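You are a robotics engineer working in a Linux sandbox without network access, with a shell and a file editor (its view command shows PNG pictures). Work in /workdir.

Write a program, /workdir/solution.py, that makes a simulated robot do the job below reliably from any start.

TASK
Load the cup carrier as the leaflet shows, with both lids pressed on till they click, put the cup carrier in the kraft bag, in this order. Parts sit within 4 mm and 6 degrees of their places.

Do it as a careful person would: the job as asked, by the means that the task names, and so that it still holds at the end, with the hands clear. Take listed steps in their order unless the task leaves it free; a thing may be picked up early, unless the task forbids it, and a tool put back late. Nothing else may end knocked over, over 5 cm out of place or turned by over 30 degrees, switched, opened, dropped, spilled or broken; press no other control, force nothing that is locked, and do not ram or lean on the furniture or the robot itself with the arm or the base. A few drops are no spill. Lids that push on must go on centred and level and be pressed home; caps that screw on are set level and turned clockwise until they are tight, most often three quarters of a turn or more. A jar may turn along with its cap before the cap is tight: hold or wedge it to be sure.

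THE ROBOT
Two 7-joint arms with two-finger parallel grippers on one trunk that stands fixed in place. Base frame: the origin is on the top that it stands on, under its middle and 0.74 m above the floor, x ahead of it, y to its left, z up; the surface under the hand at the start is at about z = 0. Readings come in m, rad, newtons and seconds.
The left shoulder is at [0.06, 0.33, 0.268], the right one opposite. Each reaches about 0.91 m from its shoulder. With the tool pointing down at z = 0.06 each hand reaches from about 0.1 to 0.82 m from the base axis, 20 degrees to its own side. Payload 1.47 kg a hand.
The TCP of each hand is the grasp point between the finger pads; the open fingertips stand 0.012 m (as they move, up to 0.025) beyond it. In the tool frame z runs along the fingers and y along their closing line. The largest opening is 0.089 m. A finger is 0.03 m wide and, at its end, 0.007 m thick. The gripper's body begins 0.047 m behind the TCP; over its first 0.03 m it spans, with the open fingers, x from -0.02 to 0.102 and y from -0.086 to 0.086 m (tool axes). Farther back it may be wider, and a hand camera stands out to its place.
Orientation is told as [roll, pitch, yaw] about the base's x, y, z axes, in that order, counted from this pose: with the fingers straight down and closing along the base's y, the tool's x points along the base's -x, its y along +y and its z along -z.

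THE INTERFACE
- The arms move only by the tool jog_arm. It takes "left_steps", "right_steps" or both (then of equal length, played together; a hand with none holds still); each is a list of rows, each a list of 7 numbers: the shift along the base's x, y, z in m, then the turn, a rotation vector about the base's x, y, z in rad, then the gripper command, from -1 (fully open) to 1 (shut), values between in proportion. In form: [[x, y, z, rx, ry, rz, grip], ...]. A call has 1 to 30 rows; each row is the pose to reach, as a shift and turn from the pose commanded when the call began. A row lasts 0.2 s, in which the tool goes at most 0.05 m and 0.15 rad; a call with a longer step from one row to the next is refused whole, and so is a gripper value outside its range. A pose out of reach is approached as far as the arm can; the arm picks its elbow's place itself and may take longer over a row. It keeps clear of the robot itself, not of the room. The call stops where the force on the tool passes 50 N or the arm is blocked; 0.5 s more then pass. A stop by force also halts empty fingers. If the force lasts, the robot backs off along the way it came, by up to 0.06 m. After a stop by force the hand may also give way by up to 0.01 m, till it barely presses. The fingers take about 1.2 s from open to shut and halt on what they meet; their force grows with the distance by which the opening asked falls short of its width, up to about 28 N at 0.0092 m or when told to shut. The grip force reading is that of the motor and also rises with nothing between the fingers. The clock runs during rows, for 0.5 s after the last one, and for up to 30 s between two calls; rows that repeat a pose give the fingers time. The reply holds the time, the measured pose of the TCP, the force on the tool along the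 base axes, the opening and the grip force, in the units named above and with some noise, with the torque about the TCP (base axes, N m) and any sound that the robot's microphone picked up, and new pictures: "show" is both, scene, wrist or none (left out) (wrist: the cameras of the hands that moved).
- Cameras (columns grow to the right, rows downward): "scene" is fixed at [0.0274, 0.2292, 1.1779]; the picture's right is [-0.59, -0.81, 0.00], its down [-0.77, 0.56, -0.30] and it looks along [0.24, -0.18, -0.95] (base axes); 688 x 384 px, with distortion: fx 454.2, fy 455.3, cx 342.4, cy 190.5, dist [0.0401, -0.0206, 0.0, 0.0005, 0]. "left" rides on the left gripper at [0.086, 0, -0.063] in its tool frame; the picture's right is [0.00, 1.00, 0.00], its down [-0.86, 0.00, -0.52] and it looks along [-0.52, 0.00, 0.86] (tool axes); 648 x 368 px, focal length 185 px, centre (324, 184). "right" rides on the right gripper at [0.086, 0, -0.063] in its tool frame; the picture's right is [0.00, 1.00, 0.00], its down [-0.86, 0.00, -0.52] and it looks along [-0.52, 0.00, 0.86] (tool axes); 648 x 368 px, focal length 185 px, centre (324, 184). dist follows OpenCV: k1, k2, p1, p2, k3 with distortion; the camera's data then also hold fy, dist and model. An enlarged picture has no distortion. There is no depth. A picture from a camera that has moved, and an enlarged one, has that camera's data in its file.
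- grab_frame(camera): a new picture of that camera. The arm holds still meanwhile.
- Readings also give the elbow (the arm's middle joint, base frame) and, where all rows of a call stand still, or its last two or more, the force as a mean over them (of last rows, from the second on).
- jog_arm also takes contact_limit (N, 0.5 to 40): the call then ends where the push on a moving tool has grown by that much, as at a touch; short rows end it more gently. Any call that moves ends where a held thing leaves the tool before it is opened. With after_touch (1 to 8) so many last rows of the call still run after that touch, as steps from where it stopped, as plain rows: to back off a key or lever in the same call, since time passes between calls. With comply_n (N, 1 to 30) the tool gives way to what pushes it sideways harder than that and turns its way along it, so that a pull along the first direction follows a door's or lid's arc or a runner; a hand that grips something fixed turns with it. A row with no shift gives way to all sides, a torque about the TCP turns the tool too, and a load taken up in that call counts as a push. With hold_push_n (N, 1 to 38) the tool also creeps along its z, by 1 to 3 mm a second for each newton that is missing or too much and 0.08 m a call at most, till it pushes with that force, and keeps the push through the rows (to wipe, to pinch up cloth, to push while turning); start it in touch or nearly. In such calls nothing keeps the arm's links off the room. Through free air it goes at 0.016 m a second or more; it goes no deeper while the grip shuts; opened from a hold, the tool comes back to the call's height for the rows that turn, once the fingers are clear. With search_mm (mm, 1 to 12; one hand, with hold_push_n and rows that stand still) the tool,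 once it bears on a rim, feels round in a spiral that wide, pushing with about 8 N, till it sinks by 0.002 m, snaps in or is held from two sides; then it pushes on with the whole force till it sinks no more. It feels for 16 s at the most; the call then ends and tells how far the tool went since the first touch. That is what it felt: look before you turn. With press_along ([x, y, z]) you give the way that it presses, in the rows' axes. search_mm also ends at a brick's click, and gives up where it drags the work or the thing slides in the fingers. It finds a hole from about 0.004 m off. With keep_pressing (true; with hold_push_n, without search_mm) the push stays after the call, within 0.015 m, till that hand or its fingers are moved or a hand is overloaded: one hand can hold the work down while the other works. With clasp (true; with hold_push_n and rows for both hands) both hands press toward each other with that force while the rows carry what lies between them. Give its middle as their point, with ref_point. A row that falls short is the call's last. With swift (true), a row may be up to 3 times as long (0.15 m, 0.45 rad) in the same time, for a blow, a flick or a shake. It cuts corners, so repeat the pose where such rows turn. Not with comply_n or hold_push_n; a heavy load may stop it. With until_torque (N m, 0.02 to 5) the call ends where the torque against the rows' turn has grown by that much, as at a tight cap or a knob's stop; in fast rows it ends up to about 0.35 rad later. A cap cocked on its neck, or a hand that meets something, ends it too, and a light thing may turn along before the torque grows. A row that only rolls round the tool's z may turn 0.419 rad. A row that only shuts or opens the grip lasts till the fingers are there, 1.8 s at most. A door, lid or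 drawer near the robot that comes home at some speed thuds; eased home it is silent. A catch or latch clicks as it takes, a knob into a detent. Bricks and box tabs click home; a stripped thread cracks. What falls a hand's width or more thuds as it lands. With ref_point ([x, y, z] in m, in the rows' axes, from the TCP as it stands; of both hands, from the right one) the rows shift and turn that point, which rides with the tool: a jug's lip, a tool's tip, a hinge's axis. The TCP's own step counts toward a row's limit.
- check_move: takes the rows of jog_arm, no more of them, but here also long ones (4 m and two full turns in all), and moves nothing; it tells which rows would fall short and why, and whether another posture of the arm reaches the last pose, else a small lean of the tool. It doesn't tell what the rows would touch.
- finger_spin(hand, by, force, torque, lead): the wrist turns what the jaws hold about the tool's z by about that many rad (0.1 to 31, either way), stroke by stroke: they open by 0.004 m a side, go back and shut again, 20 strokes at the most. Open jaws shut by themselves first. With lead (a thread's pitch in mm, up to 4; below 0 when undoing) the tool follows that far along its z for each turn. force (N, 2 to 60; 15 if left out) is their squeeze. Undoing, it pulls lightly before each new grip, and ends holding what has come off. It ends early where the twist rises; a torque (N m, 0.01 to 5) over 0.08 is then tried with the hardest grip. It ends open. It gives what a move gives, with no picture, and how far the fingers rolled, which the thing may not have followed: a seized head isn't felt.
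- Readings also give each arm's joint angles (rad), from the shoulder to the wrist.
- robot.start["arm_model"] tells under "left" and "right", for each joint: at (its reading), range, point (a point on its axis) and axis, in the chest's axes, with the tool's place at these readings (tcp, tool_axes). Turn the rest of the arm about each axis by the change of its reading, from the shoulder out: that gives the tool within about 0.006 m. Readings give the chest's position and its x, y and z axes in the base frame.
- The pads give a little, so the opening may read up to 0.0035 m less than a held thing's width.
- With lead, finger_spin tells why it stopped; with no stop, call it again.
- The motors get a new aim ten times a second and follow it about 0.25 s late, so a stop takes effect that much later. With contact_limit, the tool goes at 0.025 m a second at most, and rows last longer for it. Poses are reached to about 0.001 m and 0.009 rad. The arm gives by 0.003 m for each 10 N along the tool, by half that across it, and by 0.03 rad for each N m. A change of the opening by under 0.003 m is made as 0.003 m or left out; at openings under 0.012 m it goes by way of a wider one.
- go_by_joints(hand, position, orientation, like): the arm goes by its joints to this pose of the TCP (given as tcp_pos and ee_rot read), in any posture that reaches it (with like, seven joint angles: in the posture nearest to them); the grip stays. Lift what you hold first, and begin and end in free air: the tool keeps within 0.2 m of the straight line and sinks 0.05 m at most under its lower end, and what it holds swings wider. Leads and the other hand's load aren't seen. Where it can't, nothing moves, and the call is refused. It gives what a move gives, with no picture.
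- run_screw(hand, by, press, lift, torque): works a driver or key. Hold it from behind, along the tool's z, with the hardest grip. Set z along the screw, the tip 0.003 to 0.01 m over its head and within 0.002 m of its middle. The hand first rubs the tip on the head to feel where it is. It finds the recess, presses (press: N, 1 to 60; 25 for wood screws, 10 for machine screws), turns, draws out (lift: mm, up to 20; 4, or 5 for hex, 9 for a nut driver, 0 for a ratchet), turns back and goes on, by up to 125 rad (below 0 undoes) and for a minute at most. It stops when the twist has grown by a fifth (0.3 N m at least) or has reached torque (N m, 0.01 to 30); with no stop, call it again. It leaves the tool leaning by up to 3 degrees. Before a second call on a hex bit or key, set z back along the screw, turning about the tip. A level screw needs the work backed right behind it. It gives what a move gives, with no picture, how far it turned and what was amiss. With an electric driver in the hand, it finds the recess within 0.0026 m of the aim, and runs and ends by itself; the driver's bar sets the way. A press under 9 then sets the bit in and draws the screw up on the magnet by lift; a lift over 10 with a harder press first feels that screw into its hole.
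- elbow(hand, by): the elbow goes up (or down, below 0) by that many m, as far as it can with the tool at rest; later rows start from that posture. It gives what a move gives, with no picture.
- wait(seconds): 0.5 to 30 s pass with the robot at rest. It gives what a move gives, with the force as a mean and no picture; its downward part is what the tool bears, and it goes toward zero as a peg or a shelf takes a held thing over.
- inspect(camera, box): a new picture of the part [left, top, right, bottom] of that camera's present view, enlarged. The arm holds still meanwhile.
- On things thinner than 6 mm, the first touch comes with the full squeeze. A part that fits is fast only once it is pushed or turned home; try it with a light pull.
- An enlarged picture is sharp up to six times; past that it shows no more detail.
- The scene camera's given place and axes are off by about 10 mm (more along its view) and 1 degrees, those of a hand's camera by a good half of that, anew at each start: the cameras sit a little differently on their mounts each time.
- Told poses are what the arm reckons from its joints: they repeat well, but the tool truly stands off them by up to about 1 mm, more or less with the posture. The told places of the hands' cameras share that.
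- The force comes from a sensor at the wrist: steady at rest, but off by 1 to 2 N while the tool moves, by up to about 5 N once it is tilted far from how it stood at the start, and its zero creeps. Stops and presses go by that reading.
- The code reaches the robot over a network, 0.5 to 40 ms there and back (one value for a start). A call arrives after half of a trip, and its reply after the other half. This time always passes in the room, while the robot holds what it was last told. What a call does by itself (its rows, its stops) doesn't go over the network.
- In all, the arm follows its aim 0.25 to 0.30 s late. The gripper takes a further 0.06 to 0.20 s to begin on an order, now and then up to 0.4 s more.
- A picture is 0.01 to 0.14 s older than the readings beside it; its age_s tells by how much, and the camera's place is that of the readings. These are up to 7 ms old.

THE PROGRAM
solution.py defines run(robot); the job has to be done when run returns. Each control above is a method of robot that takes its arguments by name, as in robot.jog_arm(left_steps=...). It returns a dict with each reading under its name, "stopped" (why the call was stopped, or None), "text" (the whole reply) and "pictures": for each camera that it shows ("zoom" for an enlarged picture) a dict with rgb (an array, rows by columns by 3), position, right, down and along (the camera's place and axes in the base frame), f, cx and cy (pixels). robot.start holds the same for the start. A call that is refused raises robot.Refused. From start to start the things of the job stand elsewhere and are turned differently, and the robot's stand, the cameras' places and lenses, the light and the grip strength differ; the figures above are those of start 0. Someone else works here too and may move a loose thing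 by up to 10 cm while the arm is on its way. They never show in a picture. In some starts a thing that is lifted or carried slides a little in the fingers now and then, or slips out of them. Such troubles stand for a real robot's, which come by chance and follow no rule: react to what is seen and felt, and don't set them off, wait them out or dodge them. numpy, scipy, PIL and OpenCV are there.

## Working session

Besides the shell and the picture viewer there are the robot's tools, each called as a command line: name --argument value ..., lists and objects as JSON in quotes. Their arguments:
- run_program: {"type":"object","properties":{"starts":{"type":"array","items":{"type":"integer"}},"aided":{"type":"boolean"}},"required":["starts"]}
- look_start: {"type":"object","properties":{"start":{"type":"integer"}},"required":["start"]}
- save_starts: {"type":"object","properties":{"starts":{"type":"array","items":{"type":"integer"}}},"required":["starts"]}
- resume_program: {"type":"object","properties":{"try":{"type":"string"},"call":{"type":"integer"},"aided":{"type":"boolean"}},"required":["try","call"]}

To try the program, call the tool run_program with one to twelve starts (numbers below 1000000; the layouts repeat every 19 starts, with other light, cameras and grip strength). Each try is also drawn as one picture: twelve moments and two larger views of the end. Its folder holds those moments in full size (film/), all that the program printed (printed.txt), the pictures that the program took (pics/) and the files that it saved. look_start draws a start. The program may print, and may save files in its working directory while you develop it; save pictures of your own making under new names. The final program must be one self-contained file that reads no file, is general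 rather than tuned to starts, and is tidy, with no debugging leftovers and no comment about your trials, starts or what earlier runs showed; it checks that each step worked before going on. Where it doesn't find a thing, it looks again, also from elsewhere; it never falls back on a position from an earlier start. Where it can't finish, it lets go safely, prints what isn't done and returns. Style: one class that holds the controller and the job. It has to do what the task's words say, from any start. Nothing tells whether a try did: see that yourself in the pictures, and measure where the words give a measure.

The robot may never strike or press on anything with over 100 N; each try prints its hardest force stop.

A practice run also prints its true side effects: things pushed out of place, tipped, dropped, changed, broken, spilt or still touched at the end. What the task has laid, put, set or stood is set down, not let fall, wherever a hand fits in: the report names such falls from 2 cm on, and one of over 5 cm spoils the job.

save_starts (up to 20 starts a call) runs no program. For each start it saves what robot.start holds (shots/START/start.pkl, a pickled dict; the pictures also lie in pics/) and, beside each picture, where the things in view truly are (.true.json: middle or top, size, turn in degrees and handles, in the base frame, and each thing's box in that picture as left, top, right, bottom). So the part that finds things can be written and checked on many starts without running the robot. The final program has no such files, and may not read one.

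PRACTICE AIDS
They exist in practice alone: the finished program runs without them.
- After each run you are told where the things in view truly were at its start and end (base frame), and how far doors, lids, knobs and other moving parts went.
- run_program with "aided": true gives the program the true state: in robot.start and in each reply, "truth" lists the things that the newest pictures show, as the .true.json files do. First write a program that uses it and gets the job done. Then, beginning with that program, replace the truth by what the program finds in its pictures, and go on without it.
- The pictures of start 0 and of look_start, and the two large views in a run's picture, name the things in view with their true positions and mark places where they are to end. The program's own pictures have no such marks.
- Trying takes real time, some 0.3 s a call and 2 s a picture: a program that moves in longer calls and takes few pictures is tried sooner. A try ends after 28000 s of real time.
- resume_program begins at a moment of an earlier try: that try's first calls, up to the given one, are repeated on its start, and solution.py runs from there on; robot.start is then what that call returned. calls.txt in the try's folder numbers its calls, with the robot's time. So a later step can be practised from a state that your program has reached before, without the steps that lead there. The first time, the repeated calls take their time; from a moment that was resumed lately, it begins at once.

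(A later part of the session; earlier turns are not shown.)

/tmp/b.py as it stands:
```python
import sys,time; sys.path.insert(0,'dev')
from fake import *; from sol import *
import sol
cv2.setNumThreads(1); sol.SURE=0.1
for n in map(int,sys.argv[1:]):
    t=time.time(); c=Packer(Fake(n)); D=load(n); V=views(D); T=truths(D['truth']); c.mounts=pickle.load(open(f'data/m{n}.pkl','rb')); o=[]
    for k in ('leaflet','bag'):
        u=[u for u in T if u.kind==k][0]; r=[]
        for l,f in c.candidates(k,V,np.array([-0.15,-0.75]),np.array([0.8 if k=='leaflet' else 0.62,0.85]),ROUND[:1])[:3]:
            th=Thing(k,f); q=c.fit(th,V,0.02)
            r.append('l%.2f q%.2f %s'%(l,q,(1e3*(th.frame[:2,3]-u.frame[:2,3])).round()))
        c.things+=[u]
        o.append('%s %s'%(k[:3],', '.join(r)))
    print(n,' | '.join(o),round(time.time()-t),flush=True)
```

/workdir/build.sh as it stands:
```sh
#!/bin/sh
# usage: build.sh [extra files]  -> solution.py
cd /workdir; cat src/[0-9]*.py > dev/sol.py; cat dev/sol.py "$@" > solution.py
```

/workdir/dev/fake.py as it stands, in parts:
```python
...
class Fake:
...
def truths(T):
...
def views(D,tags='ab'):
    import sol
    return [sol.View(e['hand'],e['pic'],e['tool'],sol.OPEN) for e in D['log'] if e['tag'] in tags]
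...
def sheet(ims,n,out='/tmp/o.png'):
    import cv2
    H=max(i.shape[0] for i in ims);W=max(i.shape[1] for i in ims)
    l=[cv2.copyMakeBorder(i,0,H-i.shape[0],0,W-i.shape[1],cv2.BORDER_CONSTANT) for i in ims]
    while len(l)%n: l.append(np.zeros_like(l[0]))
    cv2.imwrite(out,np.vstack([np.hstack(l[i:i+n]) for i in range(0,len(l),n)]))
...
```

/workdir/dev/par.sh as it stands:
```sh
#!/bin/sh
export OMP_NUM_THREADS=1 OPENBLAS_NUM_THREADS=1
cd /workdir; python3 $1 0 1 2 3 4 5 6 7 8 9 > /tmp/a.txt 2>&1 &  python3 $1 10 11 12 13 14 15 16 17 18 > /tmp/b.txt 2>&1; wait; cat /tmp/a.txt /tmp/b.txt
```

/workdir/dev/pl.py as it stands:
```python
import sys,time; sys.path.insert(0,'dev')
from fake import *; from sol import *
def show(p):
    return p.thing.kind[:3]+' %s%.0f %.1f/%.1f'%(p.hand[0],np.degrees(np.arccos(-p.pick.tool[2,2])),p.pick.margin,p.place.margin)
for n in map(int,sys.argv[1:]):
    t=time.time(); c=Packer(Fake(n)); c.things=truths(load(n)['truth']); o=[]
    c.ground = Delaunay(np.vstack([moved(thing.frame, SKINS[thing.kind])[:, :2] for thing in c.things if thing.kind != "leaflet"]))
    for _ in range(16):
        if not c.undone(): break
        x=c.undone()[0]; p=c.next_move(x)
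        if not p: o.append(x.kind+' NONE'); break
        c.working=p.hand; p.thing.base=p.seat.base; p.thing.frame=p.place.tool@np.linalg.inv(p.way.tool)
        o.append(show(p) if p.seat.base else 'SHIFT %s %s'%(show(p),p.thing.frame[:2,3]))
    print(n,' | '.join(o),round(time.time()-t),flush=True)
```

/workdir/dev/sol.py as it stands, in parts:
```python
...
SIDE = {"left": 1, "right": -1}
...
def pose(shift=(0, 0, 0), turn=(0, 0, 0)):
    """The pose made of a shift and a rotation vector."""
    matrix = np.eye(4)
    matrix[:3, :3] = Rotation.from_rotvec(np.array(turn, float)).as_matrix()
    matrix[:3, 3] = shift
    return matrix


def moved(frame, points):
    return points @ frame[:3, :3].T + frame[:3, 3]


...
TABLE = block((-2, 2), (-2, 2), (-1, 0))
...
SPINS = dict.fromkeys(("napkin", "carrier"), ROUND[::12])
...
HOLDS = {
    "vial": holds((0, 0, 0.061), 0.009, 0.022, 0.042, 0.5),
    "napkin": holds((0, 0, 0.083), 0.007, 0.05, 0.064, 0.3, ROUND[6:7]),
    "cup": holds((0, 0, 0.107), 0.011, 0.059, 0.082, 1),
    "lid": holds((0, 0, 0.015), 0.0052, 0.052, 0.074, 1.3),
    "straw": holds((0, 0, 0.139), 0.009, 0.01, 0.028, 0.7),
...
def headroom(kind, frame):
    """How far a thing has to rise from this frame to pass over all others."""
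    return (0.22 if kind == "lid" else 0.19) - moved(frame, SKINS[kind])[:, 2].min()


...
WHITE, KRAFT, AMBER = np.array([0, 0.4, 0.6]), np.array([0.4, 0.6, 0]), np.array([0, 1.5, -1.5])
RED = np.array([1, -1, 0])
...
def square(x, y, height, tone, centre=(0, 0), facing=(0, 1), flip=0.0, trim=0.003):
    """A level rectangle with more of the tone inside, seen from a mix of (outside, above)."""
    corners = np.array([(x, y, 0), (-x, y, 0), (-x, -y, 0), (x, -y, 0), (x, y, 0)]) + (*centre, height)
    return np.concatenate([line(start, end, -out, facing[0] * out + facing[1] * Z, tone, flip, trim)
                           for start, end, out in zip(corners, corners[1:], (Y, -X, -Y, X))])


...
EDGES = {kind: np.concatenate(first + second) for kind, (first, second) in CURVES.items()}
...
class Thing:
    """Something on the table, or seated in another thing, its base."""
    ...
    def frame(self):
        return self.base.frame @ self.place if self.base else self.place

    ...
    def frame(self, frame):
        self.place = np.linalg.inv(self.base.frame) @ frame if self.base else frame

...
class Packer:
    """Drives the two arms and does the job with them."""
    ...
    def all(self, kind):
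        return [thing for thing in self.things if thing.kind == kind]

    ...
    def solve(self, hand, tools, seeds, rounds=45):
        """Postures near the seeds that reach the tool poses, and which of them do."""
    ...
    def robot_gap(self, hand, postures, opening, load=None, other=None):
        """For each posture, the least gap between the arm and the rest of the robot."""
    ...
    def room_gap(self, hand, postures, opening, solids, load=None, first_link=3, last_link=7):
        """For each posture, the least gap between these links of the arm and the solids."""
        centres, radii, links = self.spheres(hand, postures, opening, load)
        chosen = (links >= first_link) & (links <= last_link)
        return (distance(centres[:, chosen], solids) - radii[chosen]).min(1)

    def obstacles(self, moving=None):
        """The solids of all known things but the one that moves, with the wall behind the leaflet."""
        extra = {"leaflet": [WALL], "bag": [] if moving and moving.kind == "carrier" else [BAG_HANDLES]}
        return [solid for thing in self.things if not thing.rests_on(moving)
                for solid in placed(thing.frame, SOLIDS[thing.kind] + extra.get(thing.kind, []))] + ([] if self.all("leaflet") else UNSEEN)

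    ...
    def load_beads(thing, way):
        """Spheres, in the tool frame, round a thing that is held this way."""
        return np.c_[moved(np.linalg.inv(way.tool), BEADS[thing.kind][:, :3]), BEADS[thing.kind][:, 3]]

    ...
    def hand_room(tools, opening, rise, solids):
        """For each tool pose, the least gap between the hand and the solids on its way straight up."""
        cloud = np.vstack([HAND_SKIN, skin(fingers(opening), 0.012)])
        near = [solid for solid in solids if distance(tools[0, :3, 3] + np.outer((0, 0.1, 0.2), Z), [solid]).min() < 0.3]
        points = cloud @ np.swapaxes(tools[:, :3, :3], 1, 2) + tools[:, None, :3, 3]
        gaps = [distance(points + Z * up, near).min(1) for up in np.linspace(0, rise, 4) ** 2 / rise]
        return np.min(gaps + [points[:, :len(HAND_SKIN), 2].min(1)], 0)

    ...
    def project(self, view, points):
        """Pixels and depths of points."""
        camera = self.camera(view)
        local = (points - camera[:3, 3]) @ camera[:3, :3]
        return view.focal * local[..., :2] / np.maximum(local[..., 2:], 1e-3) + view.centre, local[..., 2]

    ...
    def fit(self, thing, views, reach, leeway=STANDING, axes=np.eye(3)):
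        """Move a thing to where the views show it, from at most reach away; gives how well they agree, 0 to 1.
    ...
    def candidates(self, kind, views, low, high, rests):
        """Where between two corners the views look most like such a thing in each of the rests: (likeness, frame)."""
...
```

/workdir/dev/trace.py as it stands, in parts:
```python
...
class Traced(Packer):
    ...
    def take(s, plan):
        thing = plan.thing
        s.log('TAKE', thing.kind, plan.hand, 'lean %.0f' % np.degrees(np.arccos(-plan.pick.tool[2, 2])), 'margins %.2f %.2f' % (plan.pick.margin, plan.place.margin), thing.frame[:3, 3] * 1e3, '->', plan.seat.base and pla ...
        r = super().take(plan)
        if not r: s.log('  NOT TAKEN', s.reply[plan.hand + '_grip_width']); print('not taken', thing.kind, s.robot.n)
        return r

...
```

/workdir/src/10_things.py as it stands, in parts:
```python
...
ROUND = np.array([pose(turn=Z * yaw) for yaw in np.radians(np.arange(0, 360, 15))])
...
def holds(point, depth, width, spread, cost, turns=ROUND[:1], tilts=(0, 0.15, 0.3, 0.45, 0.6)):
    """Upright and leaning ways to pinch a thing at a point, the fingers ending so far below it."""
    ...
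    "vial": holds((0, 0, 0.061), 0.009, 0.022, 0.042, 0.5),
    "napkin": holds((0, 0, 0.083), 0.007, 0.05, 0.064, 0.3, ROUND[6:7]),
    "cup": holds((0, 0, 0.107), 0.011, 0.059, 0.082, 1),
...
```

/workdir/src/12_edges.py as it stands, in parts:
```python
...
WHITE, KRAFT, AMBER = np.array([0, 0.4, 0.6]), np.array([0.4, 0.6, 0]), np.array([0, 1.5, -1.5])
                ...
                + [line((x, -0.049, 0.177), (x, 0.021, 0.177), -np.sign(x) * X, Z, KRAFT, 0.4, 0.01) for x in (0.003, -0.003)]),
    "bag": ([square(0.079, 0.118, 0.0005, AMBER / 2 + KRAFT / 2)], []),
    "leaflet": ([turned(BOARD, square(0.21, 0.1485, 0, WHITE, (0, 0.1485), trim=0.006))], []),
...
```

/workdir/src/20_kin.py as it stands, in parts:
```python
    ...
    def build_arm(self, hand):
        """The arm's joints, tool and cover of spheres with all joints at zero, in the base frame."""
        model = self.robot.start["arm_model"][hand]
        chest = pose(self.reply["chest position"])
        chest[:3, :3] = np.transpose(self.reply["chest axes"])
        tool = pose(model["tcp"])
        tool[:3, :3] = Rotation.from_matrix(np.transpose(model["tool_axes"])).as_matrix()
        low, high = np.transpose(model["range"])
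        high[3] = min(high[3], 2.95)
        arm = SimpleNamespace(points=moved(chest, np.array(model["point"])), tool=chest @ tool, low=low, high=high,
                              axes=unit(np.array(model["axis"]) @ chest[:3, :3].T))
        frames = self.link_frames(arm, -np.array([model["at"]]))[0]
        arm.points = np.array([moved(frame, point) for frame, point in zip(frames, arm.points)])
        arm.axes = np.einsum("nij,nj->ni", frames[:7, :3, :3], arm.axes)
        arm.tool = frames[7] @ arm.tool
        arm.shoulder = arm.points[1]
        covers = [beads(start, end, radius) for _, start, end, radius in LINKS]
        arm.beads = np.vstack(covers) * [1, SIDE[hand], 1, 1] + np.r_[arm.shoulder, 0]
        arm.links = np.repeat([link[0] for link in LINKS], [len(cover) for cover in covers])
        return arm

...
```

```bash
cd /workdir && cat > /tmp/n.py <<'EOF'
import sys,time; sys.path.insert(0,'dev')
from fake import *; from sol import *
def explain(self, hand, thing, frames, way, opening, solids):
        arm, tools, rise = self.arms[hand], frames @ way.tool, max(headroom(thing.kind, frames[0]), 0.05)
        offset = frames[0, :3, 3] - arm.shoulder
        room=self.hand_room(tools, opening, rise, solids)
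        seeds = [[-SIDE[hand] * np.arctan2(offset[1], offset[0]) - swivel, -0.3, swivel, 1.9, 0, 1.5, roll]
                 for swivel, roll in ((0, -1.6), (0, 1.6), (0.6, -1.5), (-0.6, -1.5), (0.6, 1.5), (-0.6, 1.5))]
        load = self.load_beads(thing, way) - [0, 0, 0, 0.025]
        for tool,r in zip(tools,room):
            postures=np.array(seeds); S=[];G=[];R=[];O=[]
            for up in np.linspace(rise, 0, 5):
                postures, good = self.solve(hand, pose(Z * up) @ tool, postures, 25 if up == rise else 6)
                S.append(np.minimum(np.minimum(postures - arm.low, arm.high - postures).min(1), postures[:, 3] - 0.5))
                G.append(self.robot_gap(hand, postures, opening, load, arm.other)); R.append(self.room_gap(hand, postures, opening, solids + [TABLE], last_link=6)); O.append(good)
            S,G,R,O=[np.min(a,0) for a in(S,G,R,O)]; i=np.argmax(O+np.minimum(G,R)+S*0.1)
            print(hand,'z',tool[:3,2].round(2),'x',tool[:3,0].round(1),'room %.3f'%r,O[i],'slack %.2f self %.3f room %.3f'%(S[i],G[i],R[i]),postures[i].round(2))
if __name__=='__main__':
  for n in map(int,sys.argv[1:]):
    c=Packer(Fake(n)); c.things=truths(load(n)['truth']); o=[]
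    x=c.all('napkin')[0]
    for w in HOLDS['napkin'][::2]+HOLDS['napkin'][-2:-1]:
        for h in SIDE: explain(c,h,x,x.frame@SPINS['napkin'],w,w.spread,c.obstacles(x))
    print(c.arms['left'].low,c.arms['left'].high)
EOF
python3 /tmp/n.py 6 13
```

```text
left z [ 0.  0. -1.] x [0. 1. 0.] room 0.001 False slack 0.05 self 0.025 room 0.170 [ 0.19 -1.79 -0.47  2.9  -0.47  1.67  1.82]
left z [ 0.  0. -1.] x [-0. -1.  0.] room 0.001 False slack 0.05 self 0.026 room 0.171 [ 0.15 -1.79 -0.41  2.9  -0.41  1.66 -1.36]
right z [ 0.  0. -1.] x [0. 1. 0.] room 0.001 False slack 0.12 self -0.015 room 0.091 [ 1.57  0.92 -0.39  1.09  0.33  1.19 -0.36]
right z [ 0.  0. -1.] x [-0. -1.  0.] room 0.001 False slack 0.14 self -0.014 room 0.091 [ 1.55  0.91 -0.33  1.09  0.28  1.19  2.8 ]
left z [ 0.    0.15 -0.99] x [0.  1.  0.1] room -0.002 False slack 0.05 self 0.024 room 0.191 [ 0.36 -1.7  -0.27  2.9  -0.41  1.64  1.96]
left z [-0.   -0.15 -0.99] x [-0.  -1.   0.1] room -0.002 False slack 0.05 self 0.026 room 0.174 [ 0.05 -1.74 -0.65  2.9  -0.49  1.63 -1.45]
right z [ 0.    0.15 -0.99] x [0.  1.  0.1] room -0.002 True slack 0.45 self -0.010 room 0.093 [ 1.32  0.74  0.03  1.37  0.01  0.88 -0.23]
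right z [-0.   -0.15 -0.99] x [-0.  -1.   0.1] room -0.002 False slack 0.01 self -0.018 room 0.093 [ 1.44  1.2  -0.26  0.51  0.21  1.59  2.88]
left z [ 0.    0.3  -0.96] x [0.  1.  0.3] room -0.001 False slack 0.05 self 0.026 room 0.201 [ 0.26 -1.56  0.35  2.9   0.06  1.53  1.82]
left z [-0.   -0.3  -0.96] x [-0.  -1.   0.3] room -0.001 False slack 0.05 self 0.027 room 0.196 [-0.3  -1.49 -0.35  2.9  -0.06  1.49 -1.87]
right z [ 0.    0.3  -0.96] x [0.  1.  0.3] room -0.001 True slack 0.78 self -0.006 room 0.096 [ 1.31  0.65  0.03  1.58  0.08  0.62 -0.29]
right z [-0.   -0.3  -0.96] x [-0.  -1.   0.3] room -0.001 False slack 0.07 self -0.018 room 0.093 [ 1.45  1.16 -0.27  0.57  0.18  1.71  2.87]
left z [ 0.    0.43 -0.9 ] x [0.  0.9 0.4] room 0.001 False slack 0.05 self 0.027 room 0.193 [ 0.3  -1.32  0.5   2.9   0.07  1.42  1.95]
left z [-0.   -0.43 -0.9 ] x [-0.  -0.9  0.4] room 0.001 False slack 0.05 self 0.028 room 0.187 [-0.32 -1.24 -0.49  2.9  -0.06  1.38 -2.  ]
right z [ 0.    0.43 -0.9 ] x [0.  0.9 0.4] room 0.001 True slack 1.02 self -0.003 room 0.100 [ 1.3   0.59  0.06  1.75  0.19  0.37 -0.4 ]
right z [-0.   -0.43 -0.9 ] x [-0.  -0.9  0.4] room 0.001 False slack 0.05 self -0.021 room 0.101 [ 1.46  1.15 -0.3   0.55  0.18  1.86  2.84]
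left z [ 0.    0.56 -0.83] x [0.  0.8 0.6] room 0.010 False slack 0.05 self 0.028 room 0.178 [ 0.27 -1.06  0.65  2.9   0.05  1.32  2.08]
left z [-0.   -0.56 -0.83] x [-0.  -0.8  0.6] room 0.010 False slack 0.05 self 0.030 room 0.170 [-0.61 -0.86 -0.2   2.9   0.3   1.33 -2.42]
right z [ 0.    0.56 -0.83] x [0.  0.8 0.6] room 0.010 True slack 1.13 self 0.002 room 0.097 [ 1.72  0.61 -0.38  1.8   1.08  0.31 -1.07]
right z [-0.   -0.56 -0.83] x [-0.  -0.8  0.6] room 0.010 False slack 0.05 self -0.023 room 0.112 [ 1.39  1.11  0.01  0.58 -0.09  1.98 -3.  ]
left z [-0.   -0.56 -0.83] x [ 0.   0.8 -0.6] room 0.010 False slack 0.05 self 0.030 room 0.168 [-0.64 -0.85 -0.16  2.9   0.33  1.33  0.7 ]
left z [ 0.    0.56 -0.83] x [-0.  -0.8 -0.6] room 0.010 False slack 0.05 self 0.028 room 0.178 [ 0.26 -1.07  0.67  2.9   0.07  1.32 -1.07]
right z [-0.   -0.56 -0.83] x [ 0.   0.8 -0.6] room 0.010 False slack 0.10 self -0.024 room 0.111 [ 1.41  1.1  -0.05  0.6  -0.05  1.96 -0.18]
right z [ 0.    0.56 -0.83] x [-0.  -0.8 -0.6] room 0.010 True slack 0.56 self 0.002 room 0.097 [ 1.72  0.61 -0.39  1.8   1.08  0.31  2.07]
[-3.054 -2.025 -3.054 -0.052 -3.054 -1.658 -3.054] [3.054 2.059 3.054 2.95  3.054 3.107 3.054]
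left z [ 0.  0. -1.] x [-0.4  0.9  0. ] room -0.000 False slack 0.05 self 0.013 room 0.118 [-0.34 -1.97 -0.52  2.9  -0.5   1.86  1.68]
left z [ 0.  0. -1.] x [ 0.4 -0.9  0. ] room -0.000 False slack 0.05 self 0.013 room 0.115 [-0.32 -1.97 -0.55  2.9  -0.53  1.87 -1.44]
right z [ 0.  0. -1.] x [-0.4  0.9  0. ] room -0.000 False slack 0.11 self -0.050 room 0.062 [ 1.37  1.16  0.16  0.61 -0.15  1.37 -0.47]
right z [ 0.  0. -1.] x [ 0.4 -0.9  0. ] room -0.000 False slack 0.16 self -0.046 room 0.069 [ 1.41  1.13  0.02  0.66 -0.02  1.33  2.63]
left z [-0.05  0.14 -0.99] x [-0.4  0.9  0.1] room -0.003 False slack 0.05 self 0.005 room 0.131 [-0.13 -1.97 -0.26  2.9  -0.41  1.88  1.8 ]
left z [ 0.05 -0.14 -0.99] x [ 0.4 -0.9  0.1] room -0.003 False slack 0.05 self 0.016 room 0.131 [-0.44 -1.86 -0.73  2.9  -0.57  1.78 -1.55]
right z [-0.05  0.14 -0.99] x [-0.4  0.9  0.1] room -0.003 False slack -0.10 self -0.036 room 0.061 [ 1.25  1.07  0.35  0.82 -0.25  1.15 -0.45]
right z [ 0.05 -0.14 -0.99] x [ 0.4 -0.9  0.1] room -0.003 False slack 0.15 self -0.063 room 0.074 [ 1.44  1.12  0.01  0.65 -0.08  1.47  2.66]
left z [-0.11  0.28 -0.96] x [-0.3  0.9  0.3] room -0.001 False slack 0.05 self -0.009 room 0.151 [ 0.06 -1.88 -0.03  2.9  -0.31  1.83  1.94]
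left z [ 0.11 -0.28 -0.96] x [ 0.3 -0.9  0.3] room -0.002 False slack 0.05 self 0.019 room 0.194 [-0.8  -1.52 -0.39  2.9  -0.12  1.56 -1.99]
right z [-0.11  0.28 -0.96] x [-0.3  0.9  0.3] room -0.001 True slack 0.00 self -0.038 room 0.090 [ 1.33  0.89  0.09  1.15  0.11  0.85 -0.63]
right z [ 0.11 -0.28 -0.96] x [ 0.3 -0.9  0.3] room -0.002 False slack 0.06 self -0.069 room 0.085 [ 1.55  1.15 -0.32  0.56  0.16  1.68  2.56]
left z [-0.16  0.41 -0.9 ] x [-0.3  0.8  0.4] room 0.000 False slack 0.05 self 0.002 room 0.208 [ 0.18 -1.62  0.16  2.9  -0.24  1.72  2.08]
left z [ 0.16 -0.41 -0.9 ] x [ 0.3 -0.8  0.4] room 0.001 False slack 0.05 self 0.021 room 0.181 [-0.8  -1.22 -0.52  2.9  -0.11  1.43 -2.11]
right z [-0.16  0.41 -0.9 ] x [-0.3  0.8  0.4] room 0.000 True slack 0.55 self -0.035 room 0.079 [ 0.99  0.89  0.54  1.36 -0.25  0.61 -0.48]
right z [ 0.16 -0.41 -0.9 ] x [ 0.3 -0.8  0.4] room 0.001 False slack 0.12 self -0.078 room 0.083 [ 1.51  1.09 -0.05  0.62 -0.15  1.76  2.68]
left z [-0.2   0.53 -0.83] x [-0.3  0.8  0.6] room 0.009 False slack 0.05 self 0.009 room 0.201 [ 0.21 -1.27  0.32  2.9  -0.18  1.55  2.22]
left z [ 0.2  -0.53 -0.83] x [ 0.3 -0.8  0.6] room 0.010 False slack 0.05 self 0.027 room 0.163 [-1.09 -0.82 -0.22  2.9   0.24  1.35 -2.51]
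right z [-0.2   0.53 -0.83] x [-0.3  0.8  0.6] room 0.009 True slack 0.82 self -0.027 room 0.090 [ 0.94  0.84  0.55  1.53 -0.06  0.38 -0.65]
right z [ 0.2  -0.53 -0.83] x [ 0.3 -0.8  0.6] room 0.010 False slack 0.05 self -0.080 room 0.082 [ 1.52  1.12 -0.05  0.55 -0.15  1.95 -3.  ]
left z [ 0.2  -0.53 -0.83] x [-0.3  0.8 -0.6] room 0.010 False slack 0.05 self 0.027 room 0.167 [-0.91 -0.87 -0.44  2.9   0.09  1.33  0.76]
left z [-0.2   0.53 -0.83] x [ 0.3 -0.8 -0.6] room 0.001 False slack 0.05 self 0.009 room 0.200 [ 0.23 -1.26  0.28  2.9  -0.21  1.56 -0.9 ]
right z [ 0.2  -0.53 -0.83] x [-0.3  0.8 -0.6] room 0.010 False slack 0.07 self -0.079 room 0.084 [ 1.54  1.11  0.01  0.57 -0.26  1.93 -0.45]
right z [-0.2   0.53 -0.83] x [ 0.3 -0.8 -0.6] room 0.001 True slack 0.76 self -0.027 room 0.097 [ 1.77  0.85 -0.57  1.44  1.21  0.71  1.81]
[-3.054 -2.025 -3.054 -0.052 -3.054 -1.658 -3.054] [3.054 2.059 3.054 2.95  3.054 3.107 3.054]
```

```bash
cd /workdir && cat > /tmp/bg.py <<'EOF'
import sys,time; sys.path.insert(0,'dev')
from fake import *; from sol import *
ims=[]
for n in (1,12):
    c=Packer(Fake(n)); D=load(n); V=views(D); c.things=truths(D['truth']); c.mounts=pickle.load(open(f'data/m{n}.pkl','rb'))
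    b=c.all('bag')[0]
    vs=sorted(V,key=lambda v:np.linalg.norm(c.project(v,b.frame[None,:3,3]+Z*0.1)[0][0]-v.centre))[:2]
    for v in vs:
        im=cv2.resize((255*(v.rgb[:,:,::-1]/255.)**0.7).astype(np.uint8),None,fx=1.5,fy=1.5,interpolation=cv2.INTER_CUBIC)
        for e,col in((square(0.079,0.118,0,KRAFT),(0,255,0)),(square(0.09,0.132,0.154,KRAFT),(255,0,255))):
            for p in c.project(v,moved(b.frame,e['point']))[0]: cv2.circle(im,tuple(np.rint((p+.5)*1.5-.5).astype(int)),1,col,-1)
        ims.append(im)
sheet(ims,2)
EOF
python3 /tmp/bg.py
```

```text
(no output)
```

View /tmp/o.png

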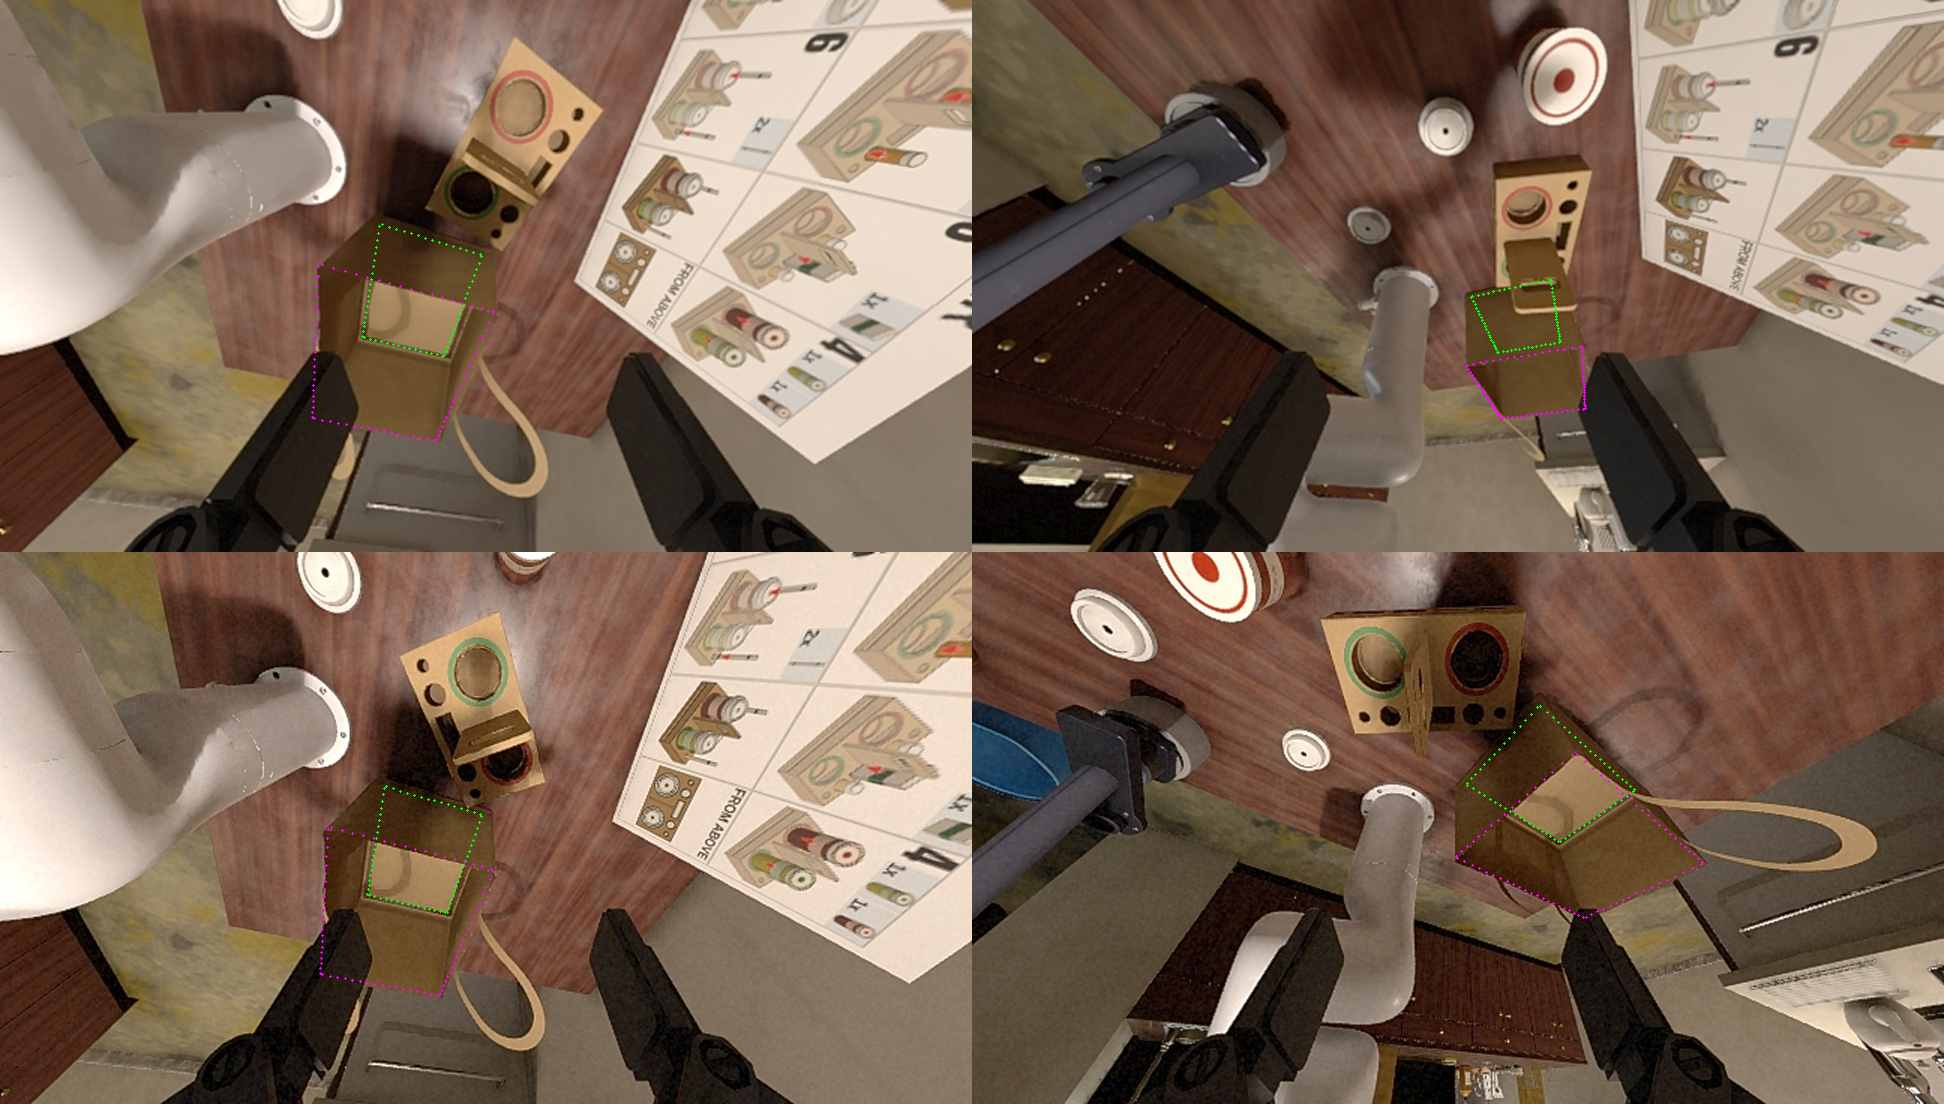

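```bash
cd /workdir && cat > /tmp/n2.py <<'EOF'
import sys,time; sys.path.insert(0,'dev')
from fake import *; from sol import *
for n in range(19):
    c=Packer(Fake(n)); c.things=truths(load(n)['truth']); o=[]
    x=c.all('napkin')[0]; a=c.arms['left']; d=np.linalg.norm(x.frame[:2,3]-a.shoulder[:2])
    if d>0.2: print(n,round(d,3)); continue
    a.high[3]=3.3
    for w in HOLDS['napkin'][-2:]:
      for tool in x.frame@SPINS['napkin']@w.tool:
        off=x.frame[:3,3]-a.shoulder
        q=np.array([[-np.arctan2(off[1],off[0])-s,-0.3,s,1.9,0,1.5,r] for s,r in((0,-1.6),(0,1.6))]); E=[]
        for up in np.linspace(0.185,0,5):
            q,g=c.solve('left',pose(Z*up)@tool,q,40); E.append(q[g,3].min() if g.any() else 9)
        o.append(str(np.round(E,2)))
    print(n,round(d,3),' '.join(o))
print(np.array(Fake(0).start['arm_model']['left']['range']))
EOF
python3 /tmp/n2.py; grep -h -i "short\|REFUSED" runs/02[01]_start10/trace.txt | cut -c1-420 | head -8; grep -n "TAKE napkin" runs/02[01]_start6/trace.txt -A12 | cut -c1-200
```

```text
0 0.247
1 0.33
2 0.174 [2.34 2.46 2.57 2.65 2.72] [2.94 3.09 9.   9.   9.  ] [2.93 3.09 9.   9.   9.  ] [2.33 2.45 2.55 2.64 2.7 ]
3 0.232
4 0.253
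5 0.182 [2.83 2.98 3.11 3.24 9.  ] [2.4  2.52 2.62 2.71 2.77] [2.34 2.46 2.56 2.65 2.71] [2.83 2.96 3.08 3.2  9.  ]
6 0.145 [2.65 2.78 2.9  3.   3.08] [2.67 2.8  2.92 3.02 3.11] [2.66 2.78 2.88 2.96 3.02] [2.51 2.64 2.75 2.86 2.94]
7 0.227
8 0.161 [2.85 3.   3.14 9.   9.  ] [2.43 2.56 2.67 2.76 2.82] [2.39 2.51 2.62 2.71 2.77] [2.85 2.99 3.13 9.   9.  ]
9 0.167 [2.83 2.97 3.1  3.23 9.  ] [2.44 2.56 2.67 2.76 2.83] [2.38 2.51 2.61 2.7  2.76] [2.82 2.95 3.08 3.2  9.  ]
10 0.142 [2.85 3.   3.14 9.   9.  ] [2.47 2.59 2.71 2.8  2.87] [2.43 2.56 2.67 2.76 2.83] [2.85 3.   3.13 9.   9.  ]
11 0.213
12 0.295
13 0.13 [2.6  2.73 2.85 2.96 3.05] [2.72 2.85 2.98 3.09 3.19] [2.71 2.83 2.94 3.03 3.1 ] [2.51 2.64 2.76 2.87 2.95]
14 0.183 [2.78 2.92 3.05 3.16 9.  ] [2.44 2.56 2.67 2.75 2.82] [2.36 2.48 2.58 2.67 2.73] [2.78 2.9  3.01 3.11 3.18]
15 0.244
16 0.197 [2.29 2.41 2.51 2.59 2.65] [2.89 3.08 3.23 9.   9.  ] [2.92 3.07 3.23 9.   9.  ] [2.3  2.39 2.49 2.57 2.63]
17 0.288
18 0.255
[[-3.054  3.054]
 [-2.025  2.059]
 [-3.054  3.054]
 [-0.052  3.159]
 [-3.054  3.054]
 [-1.658  3.107]
 [-3.054  3.054]]
 138   170   SHORT [ 0.  -0.2 25.2] time: 169.8 | left_tcp_pos: [0.1655, 0.3134, 0.1064] | left_ee_rot: [0.0, -0.45, -3.14] | left_contact_force: [-0.1, -0.1, 0.4] | left_ft_torque: [0.01, -0.03, 0.01] | left_grip_width: 0.0415 | left_gripper_force: 0.1 | left_joint angles: [0.7, -0.977, -0.717, 3.007, -0.415, 1.464, 0.525] | left_elbow: [-0.0871, 0.
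 138   170   snap#0 short
 164   200   SHORT [ 0.6 -0.  24.5] time: 200.5 | left_tcp_pos: [0.1659, 0.3135, 0.1058] | left_ee_rot: [0.002, -0.452, -3.14] | left_contact_force: [-0.2, 0.0, 0.2] | left_ft_torque: [0.01, -0.03, 0.02] | left_grip_width: 0.0415 | left_gripper_force: 0.1 | left_joint angles: [0.703, -0.974, -0.73, 3.005, -0.422, 1.463, 0.525] | left_elbow: [-0.0848,
 164   200   snap#1 short
42: 223   287 TAKE napkin left tilt -34 margins 0.30 0.35 [204.1 334.9   4.4]
43- 232   304    fit#78 zoom napkin q 0.81 n 22 d [-0.2  0.1 -0.6] [-0.2 -0.1  0. ] err [ 0.5 -0.5 -1.2] tilt 0.3/0
44- 236   308    fit#84 zoom napkin q 0.79 n 29 d [ 0.1 -0.1 -0.2] [-0.4  0.1 -0.1] err [ 0.6 -0.2 -1.4] tilt 0.2/0
45- 241   313    fit#85 HELD napkin q 0.73 n 23 d [-0.4 -0.   0.6] [-0.  -0.1  0. ] err [ 0.  -0.2 -2.2] tilt 0.1/0
46- 242   316 PUT napkin carrier width 0.0464
47- 242   316 SKIP napkin the left arm finds no way on with a napkin
```

```bash
cd /workdir && sed -i 's/high\[3\] = min(high\[3\], 2.95)/high[3] = min(high[3], 3.03)/' src/20_kin.py && python3 - <<'EOF'
s=open('src/10_things.py').read()
s=s.replace('''"napkin": holds((0, 0, 0.083), 0.007, 0.05, 0.064, 0.3, ROUND[6:7]),''','''"napkin": holds((0, 0, 0.083), 0.007, 0.05, 0.064, 0.3, ROUND[6:7], (0, 0.3, 0.6, 0.72, 0.84)),''')
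open('src/10_things.py','w').write(s)
s=open('src/12_edges.py').read()
s=s.replace('''"bag": ([square(0.079, 0.118, 0.0005, AMBER / 2 + KRAFT / 2)], []),''','''"bag": ([square(0.079, 0.118, 0.0005, AMBER / 2 + KRAFT / 2)], [square(0.09, 0.132, 0.154, AMBER / 2 + KRAFT / 2, flip=1)]),''')
open('src/12_edges.py','w').write(s)
EOF
./build.sh dev/trace.py; sed -i 's/np.arccos(-p.pick.tool\[2,2\])/lean(p.pick.tool@DOWN)/' dev/pl.py; sed -i 's/np.arccos(-plan.pick.tool\[2, 2\])/lean(plan.pick.tool @ DOWN)/' dev/trace.py; ./build.sh dev/trace.py
dev/par.sh /tmp/b.py | sed 's/.*| bag/bag/'; dev/par.sh dev/pl.py
```

```text
bag l0.45 q0.33 [-0.  1.], l0.34 q0.16 [-232.  989.], l0.30 q0.07 [339. 562.] 3
bag l0.35 q0.25 [3. 0.], l0.31 q0.17 [-231.  989.], l0.27 q0.11 [275. 418.] 3
bag l0.52 q0.36 [-1. -1.], l0.28 q0.09 [311. 338.], l0.27 q0.12 [295. 498.] 3
bag l0.55 q0.34 [ 0. -0.], l0.28 q0.08 [311. 427.], l0.24 q0.08 [ 81. 558.] 3
bag l0.35 q0.28 [ 1. -3.], l0.28 q0.11 [-143.  615.], l0.26 q0.11 [ -3. 487.] 3
bag l0.46 q0.33 [-0.  0.], l0.34 q0.15 [-232.  989.], l0.28 q0.09 [336. 433.] 4
bag l0.43 q0.30 [-1.  1.], l0.35 q0.15 [-228.  990.], l0.30 q0.10 [343. 491.] 3
bag l0.54 q0.35 [-1.  1.], l0.32 q0.08 [-231.  985.], l0.27 q0.11 [310. 267.] 3
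bag l0.45 q0.35 [-0.  2.], l0.33 q0.18 [-231.  990.], l0.30 q0.09 [321. 461.] 3
bag l0.48 q0.35 [-1.  1.], l0.35 q0.17 [-231.  989.], l0.29 q0.09 [288. 426.] 3
bag l0.44 q0.35 [-1.  1.], l0.35 q0.18 [-231.  988.], l0.29 q0.10 [323. 380.] 3
bag l0.56 q0.37 [-1.  1.], l0.32 q0.09 [299. 411.], l0.31 q0.08 [-232.  986.] 3
bag l0.37 q0.31 [-0.  1.], l0.31 q0.13 [298. 475.], l0.30 q0.19 [-230.  991.] 3
bag l0.51 q0.33 [-0. -0.], l0.32 q0.08 [-227.  982.], l0.27 q0.13 [281. 539.] 3
bag l0.46 q0.32 [-0.  0.], l0.35 q0.18 [-228.  989.], l0.28 q0.11 [287. 252.] 3
bag l0.52 q0.34 [-0. -0.], l0.32 q0.08 [-233.  980.], l0.32 q0.11 [336. 333.] 3
bag l0.53 q0.39 [-1. -1.], l0.31 q0.11 [311. 330.], l0.27 q0.12 [319. 498.] 3
bag l0.40 q0.31 [-1.  0.], l0.32 q0.19 [-230.  990.], l0.29 q0.12 [273. 612.] 3
bag l0.38 q0.30 [-0. -1.], l0.32 q0.18 [-231.  989.], l0.28 q0.08 [316. 628.] 3
0 via l17 1.0/1.0 | via l34 0.7/0.9 | nap l41 1.0/0.4 | cup l0 1.0/0.9 | cup r0 1.0/0.9 | lid r0 1.0/0.8 | lid r0 0.8/0.8 | str l0 1.0/1.0 | str l0 1.0/1.0 | car r0 1.0/1.0 11
1 via r17 1.0/1.0 | via r0 1.0/0.3 | nap r34 0.5/0.4 | cup r0 1.0/0.9 | cup r0 0.9/0.5 | lid l9 1.0/0.8 | lid l0 1.0/0.8 | str l0 1.0/1.0 | str r0 1.0/0.7 | car r0 1.0/1.0 18
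2 via l9 1.0/0.6 | via l9 1.0/0.5 | SHIFT car l0 1.0/1.0 [0.38 0.2 ] | nap l41 1.0/0.4 | cup l0 1.0/0.9 | cup l0 0.8/0.9 | lid r26 0.7/0.7 | lid r26 0.7/0.7 | str l17 1.0/1.0 | str l17 1.0/1.0 | car l0 1.0/1.0 19
3 via l17 1.0/1.0 | SHIFT car l0 1.0/1.0 [0.4  0.14] | via l17 1.0/1.0 | nap l41 1.0/0.4 | cup l0 1.0/0.9 | cup l0 1.0/0.9 | lid l34 0.4/0.7 | lid l0 1.0/0.8 | str l0 1.0/1.0 | str l0 1.0/1.0 | car l0 1.0/1.0 17
4 via l17 0.9/1.0 | via l17 1.0/1.0 | nap r34 0.5/0.4 | SHIFT car r0 1.0/1.0 [0.24 0.1 ] | cup r0 0.6/0.9 | cup r0 1.0/0.9 | lid r0 1.0/0.8 | lid r0 0.7/0.8 | str r17 1.0/1.0 | str r0 0.8/1.0 | car r0 1.0/1.0 24
5 via l17 1.0/1.0 | via l17 1.0/1.0 | nap l41 1.0/0.4 | cup l0 1.0/0.9 | cup l26 0.7/0.9 | lid l0 1.0/0.8 | lid l0 1.0/0.8 | str l0 1.0/1.0 | str l0 1.0/1.0 | car r0 1.0/1.0 13
6 via r17 0.9/1.0 | SHIFT car r0 1.0/1.0 [0.28 0.02] | via l17 1.0/1.0 | SHIFT car l0 1.0/1.0 [0.28 0.02] | nap l48 0.4/0.4 | cup r0 1.0/0.9 | cup r0 1.0/0.9 | lid r9 1.0/0.8 | lid l0 1.0/0.8 | str l0 1.0/1.0 | str l9 1.0/1.0 | car r0 1.0/0.9 26
7 via l17 1.0/1.0 | SHIFT car l0 1.0/1.0 [0.32 0.06] | via l26 1.0/0.9 | nap l41 1.0/0.4 | cup l0 1.0/0.9 | cup l0 1.0/0.9 | lid r9 0.7/0.8 | lid l26 0.8/0.7 | str l0 1.0/1.0 | str l0 1.0/1.0 | car l0 1.0/1.0 20
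8 via l17 1.0/1.0 | via r17 1.0/1.0 | nap r41 1.0/0.4 | cup r9 0.3/1.0 | cup r0 1.0/0.9 | lid r0 1.0/0.8 | lid r0 1.0/0.8 | str r0 1.0/1.0 | str r0 1.0/1.0 | car r0 1.0/1.0 14
9 via l17 1.0/1.0 | via l17 1.0/1.0 | nap l41 1.0/0.4 | cup l9 1.0/1.0 | cup l0 1.0/0.9 | lid l0 1.0/0.8 | lid r26 0.9/0.7 | str r0 1.0/1.0 | str r0 1.0/1.0 | car r0 1.0/1.0 11
10 via l34 0.2/0.9 | via l0 0.6/0.3 | nap l34 0.6/0.4 | cup l0 1.0/0.9 | cup l0 1.0/0.9 | lid l0 1.0/0.8 | lid l0 1.0/0.8 | str l0 1.0/1.0 | str l26 1.0/0.8 | car r0 0.8/0.9 15
11 via l17 1.0/1.0 | via l34 1.0/0.9 | nap l41 1.0/0.4 | cup r0 1.0/0.9 | cup l0 1.0/0.9 | lid l0 1.0/0.8 | lid l0 0.9/0.8 | str l0 1.0/1.0 | str l0 1.0/0.8 | car l0 1.0/1.0 10
12 via l17 1.0/1.0 | SHIFT car r0 1.0/1.0 [ 0.36 -0.2 ] | via r17 1.0/1.0 | nap r34 0.5/0.4 | cup r0 1.0/0.9 | cup r9 0.7/1.0 | lid l0 0.5/0.8 | lid l17 0.8/0.8 | str l0 1.0/1.0 | str r0 1.0/1.0 | car r0 1.0/1.0 28
13 via l26 1.0/0.8 | SHIFT car l0 1.0/1.0 [0.3  0.06] | via l17 1.0/1.0 | nap l48 0.5/0.4 | cup l0 1.0/0.9 | cup r0 1.0/0.9 | lid r0 0.6/0.8 | lid l0 1.0/0.8 | str l0 1.0/1.0 | str l9 1.0/1.0 | car l0 1.0/1.0 19
14 via l17 1.0/0.9 | via r17 1.0/1.0 | nap r41 1.0/0.4 | cup r0 1.0/0.8 | cup l0 1.0/0.4 | lid l0 0.8/0.8 | lid r9 0.9/0.8 | str l0 1.0/1.0 | str l0 1.0/1.0 | car r0 0.9/1.0 14
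15 via l17 0.8/1.0 | via l9 1.0/0.7 | nap r41 1.0/0.4 | cup r0 1.0/0.9 | cup l0 1.0/0.9 | lid l0 1.0/0.8 | lid l34 0.5/0.7 | str l0 1.0/1.0 | str l0 1.0/1.0 | car l0 1.0/1.0 10
16 via l17 1.0/1.0 | via r26 0.7/0.8 | nap l41 1.0/0.3 | cup r9 1.0/1.0 | cup l9 1.0/0.4 | lid r17 0.5/0.8 | lid l0 0.5/0.8 | str l0 1.0/1.0 | str l17 1.0/1.0 | car l0 1.0/1.0 15
17 via l17 1.0/1.0 | via l26 0.9/0.9 | nap l41 1.0/0.4 | SHIFT car r9 0.2/0.4 [ 0.2  -0.16] | cup l0 1.0/0.9 | cup r9 1.0/0.9 | lid r17 0.3/0.8 | lid l0 1.0/0.8 | str l0 1.0/1.0 | str l0 1.0/0.9 | car r0 1.0/1.0 28
18 via r17 0.9/1.0 | via r17 1.0/1.0 | nap r48 1.0/0.4 | cup l0 0.9/0.9 | cup l0 1.0/0.9 | lid l0 1.0/0.8 | lid r0 0.7/0.7 | str r0 1.0/1.0 | str r0 1.0/0.9 | car r0 1.0/1.0 11
```

```bash
cd /workdir && sed -i 's/0.05, 0.064, 0.3, ROUND\[6:7\], (0, 0.3/0.05, 0.064, 0.9, ROUND[6:7], (0, 0.3/' src/10_things.py && ./build.sh dev/trace.py && cat > /tmp/b.py <<'EOF'
import sys,time; sys.path.insert(0,'dev')
from fake import *; from sol import *
import sol
cv2.setNumThreads(1); sol.SURE=0.1
T0=AMBER / 2 + KRAFT / 2
for n in map(int,sys.argv[1:]):
    t=time.time(); c=Packer(Fake(n)); D=load(n); V=views(D); T=truths(D['truth']); c.mounts=pickle.load(open(f'data/m{n}.pkl','rb')); o=[]
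    k='bag'; u=[u for u in T if u.kind==k][0]; c.things=[u for u in T if u.kind=='leaflet']
    C=c.candidates(k,V,np.array([-0.15,-0.75]),np.array([0.62,0.85]),ROUND[:1])
    for tone,step in((T0,3),(2*T0,2),(2*KRAFT,2),(2*AMBER,2),(3*KRAFT,2),(3*RED,2)):
        EDGES['bag']=np.concatenate([square(0.079, 0.118, 0.0005, T0),square(0.09, 0.132, 0.154, tone, flip=1)[::step]]); good=bad=0
        for l,f in C:
            th=Thing(k,f); q=c.fit(th,V,0.02)
            if np.linalg.norm(th.frame[:2,3]-u.frame[:2,3])<0.012: good=q
            else: bad=max(bad,q)
        o.append('%.2f/%.2f'%(good,bad))
    print(n,' | '.join(o),round(time.time()-t),flush=True)
EOF
dev/par.sh /tmp/b.py
```

```text
0 0.48/0.25 | 0.45/0.24 | 0.48/0.24 | 0.44/0.24 | 0.49/0.26 | 0.42/0.23 2
1 0.33/0.30 | 0.32/0.26 | 0.34/0.28 | 0.31/0.26 | 0.36/0.31 | 0.28/0.26 2
2 0.49/0.10 | 0.48/0.16 | 0.50/0.22 | 0.46/0.13 | 0.52/0.26 | 0.45/0.13 2
3 0.49/0.08 | 0.46/0.12 | 0.48/0.14 | 0.44/0.09 | 0.49/0.17 | 0.44/0.10 2
4 0.41/0.14 | 0.40/0.17 | 0.42/0.22 | 0.35/0.10 | 0.44/0.26 | 0.34/0.13 2
5 0.50/0.24 | 0.47/0.23 | 0.48/0.23 | 0.45/0.23 | 0.49/0.24 | 0.44/0.22 2
6 0.43/0.25 | 0.42/0.23 | 0.44/0.24 | 0.39/0.22 | 0.45/0.25 | 0.38/0.22 2
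7 0.51/0.13 | 0.49/0.15 | 0.50/0.20 | 0.46/0.13 | 0.52/0.24 | 0.45/0.13 2
8 0.51/0.28 | 0.48/0.26 | 0.52/0.28 | 0.46/0.27 | 0.54/0.30 | 0.45/0.26 2
9 0.50/0.28 | 0.49/0.25 | 0.52/0.27 | 0.45/0.25 | 0.54/0.29 | 0.45/0.25 2
10 0.49/0.28 | 0.48/0.26 | 0.49/0.28 | 0.47/0.26 | 0.51/0.30 | 0.43/0.25 2
11 0.52/0.12 | 0.49/0.16 | 0.50/0.22 | 0.48/0.12 | 0.52/0.27 | 0.46/0.12 2
12 0.46/0.31 | 0.45/0.29 | 0.47/0.31 | 0.43/0.28 | 0.49/0.33 | 0.42/0.29 2
13 0.45/0.13 | 0.44/0.16 | 0.46/0.20 | 0.41/0.14 | 0.48/0.24 | 0.40/0.14 2
14 0.48/0.29 | 0.46/0.26 | 0.49/0.28 | 0.43/0.25 | 0.50/0.30 | 0.42/0.25 2
15 0.49/0.12 | 0.46/0.15 | 0.49/0.19 | 0.45/0.13 | 0.50/0.23 | 0.44/0.13 2
16 0.52/0.13 | 0.50/0.19 | 0.52/0.26 | 0.48/0.13 | 0.54/0.30 | 0.47/0.13 2
17 0.47/0.30 | 0.44/0.28 | 0.46/0.30 | 0.41/0.29 | 0.49/0.33 | 0.41/0.28 2
18 0.41/0.31 | 0.42/0.28 | 0.44/0.29 | 0.38/0.28 | 0.46/0.31 | 0.36/0.27 2
```

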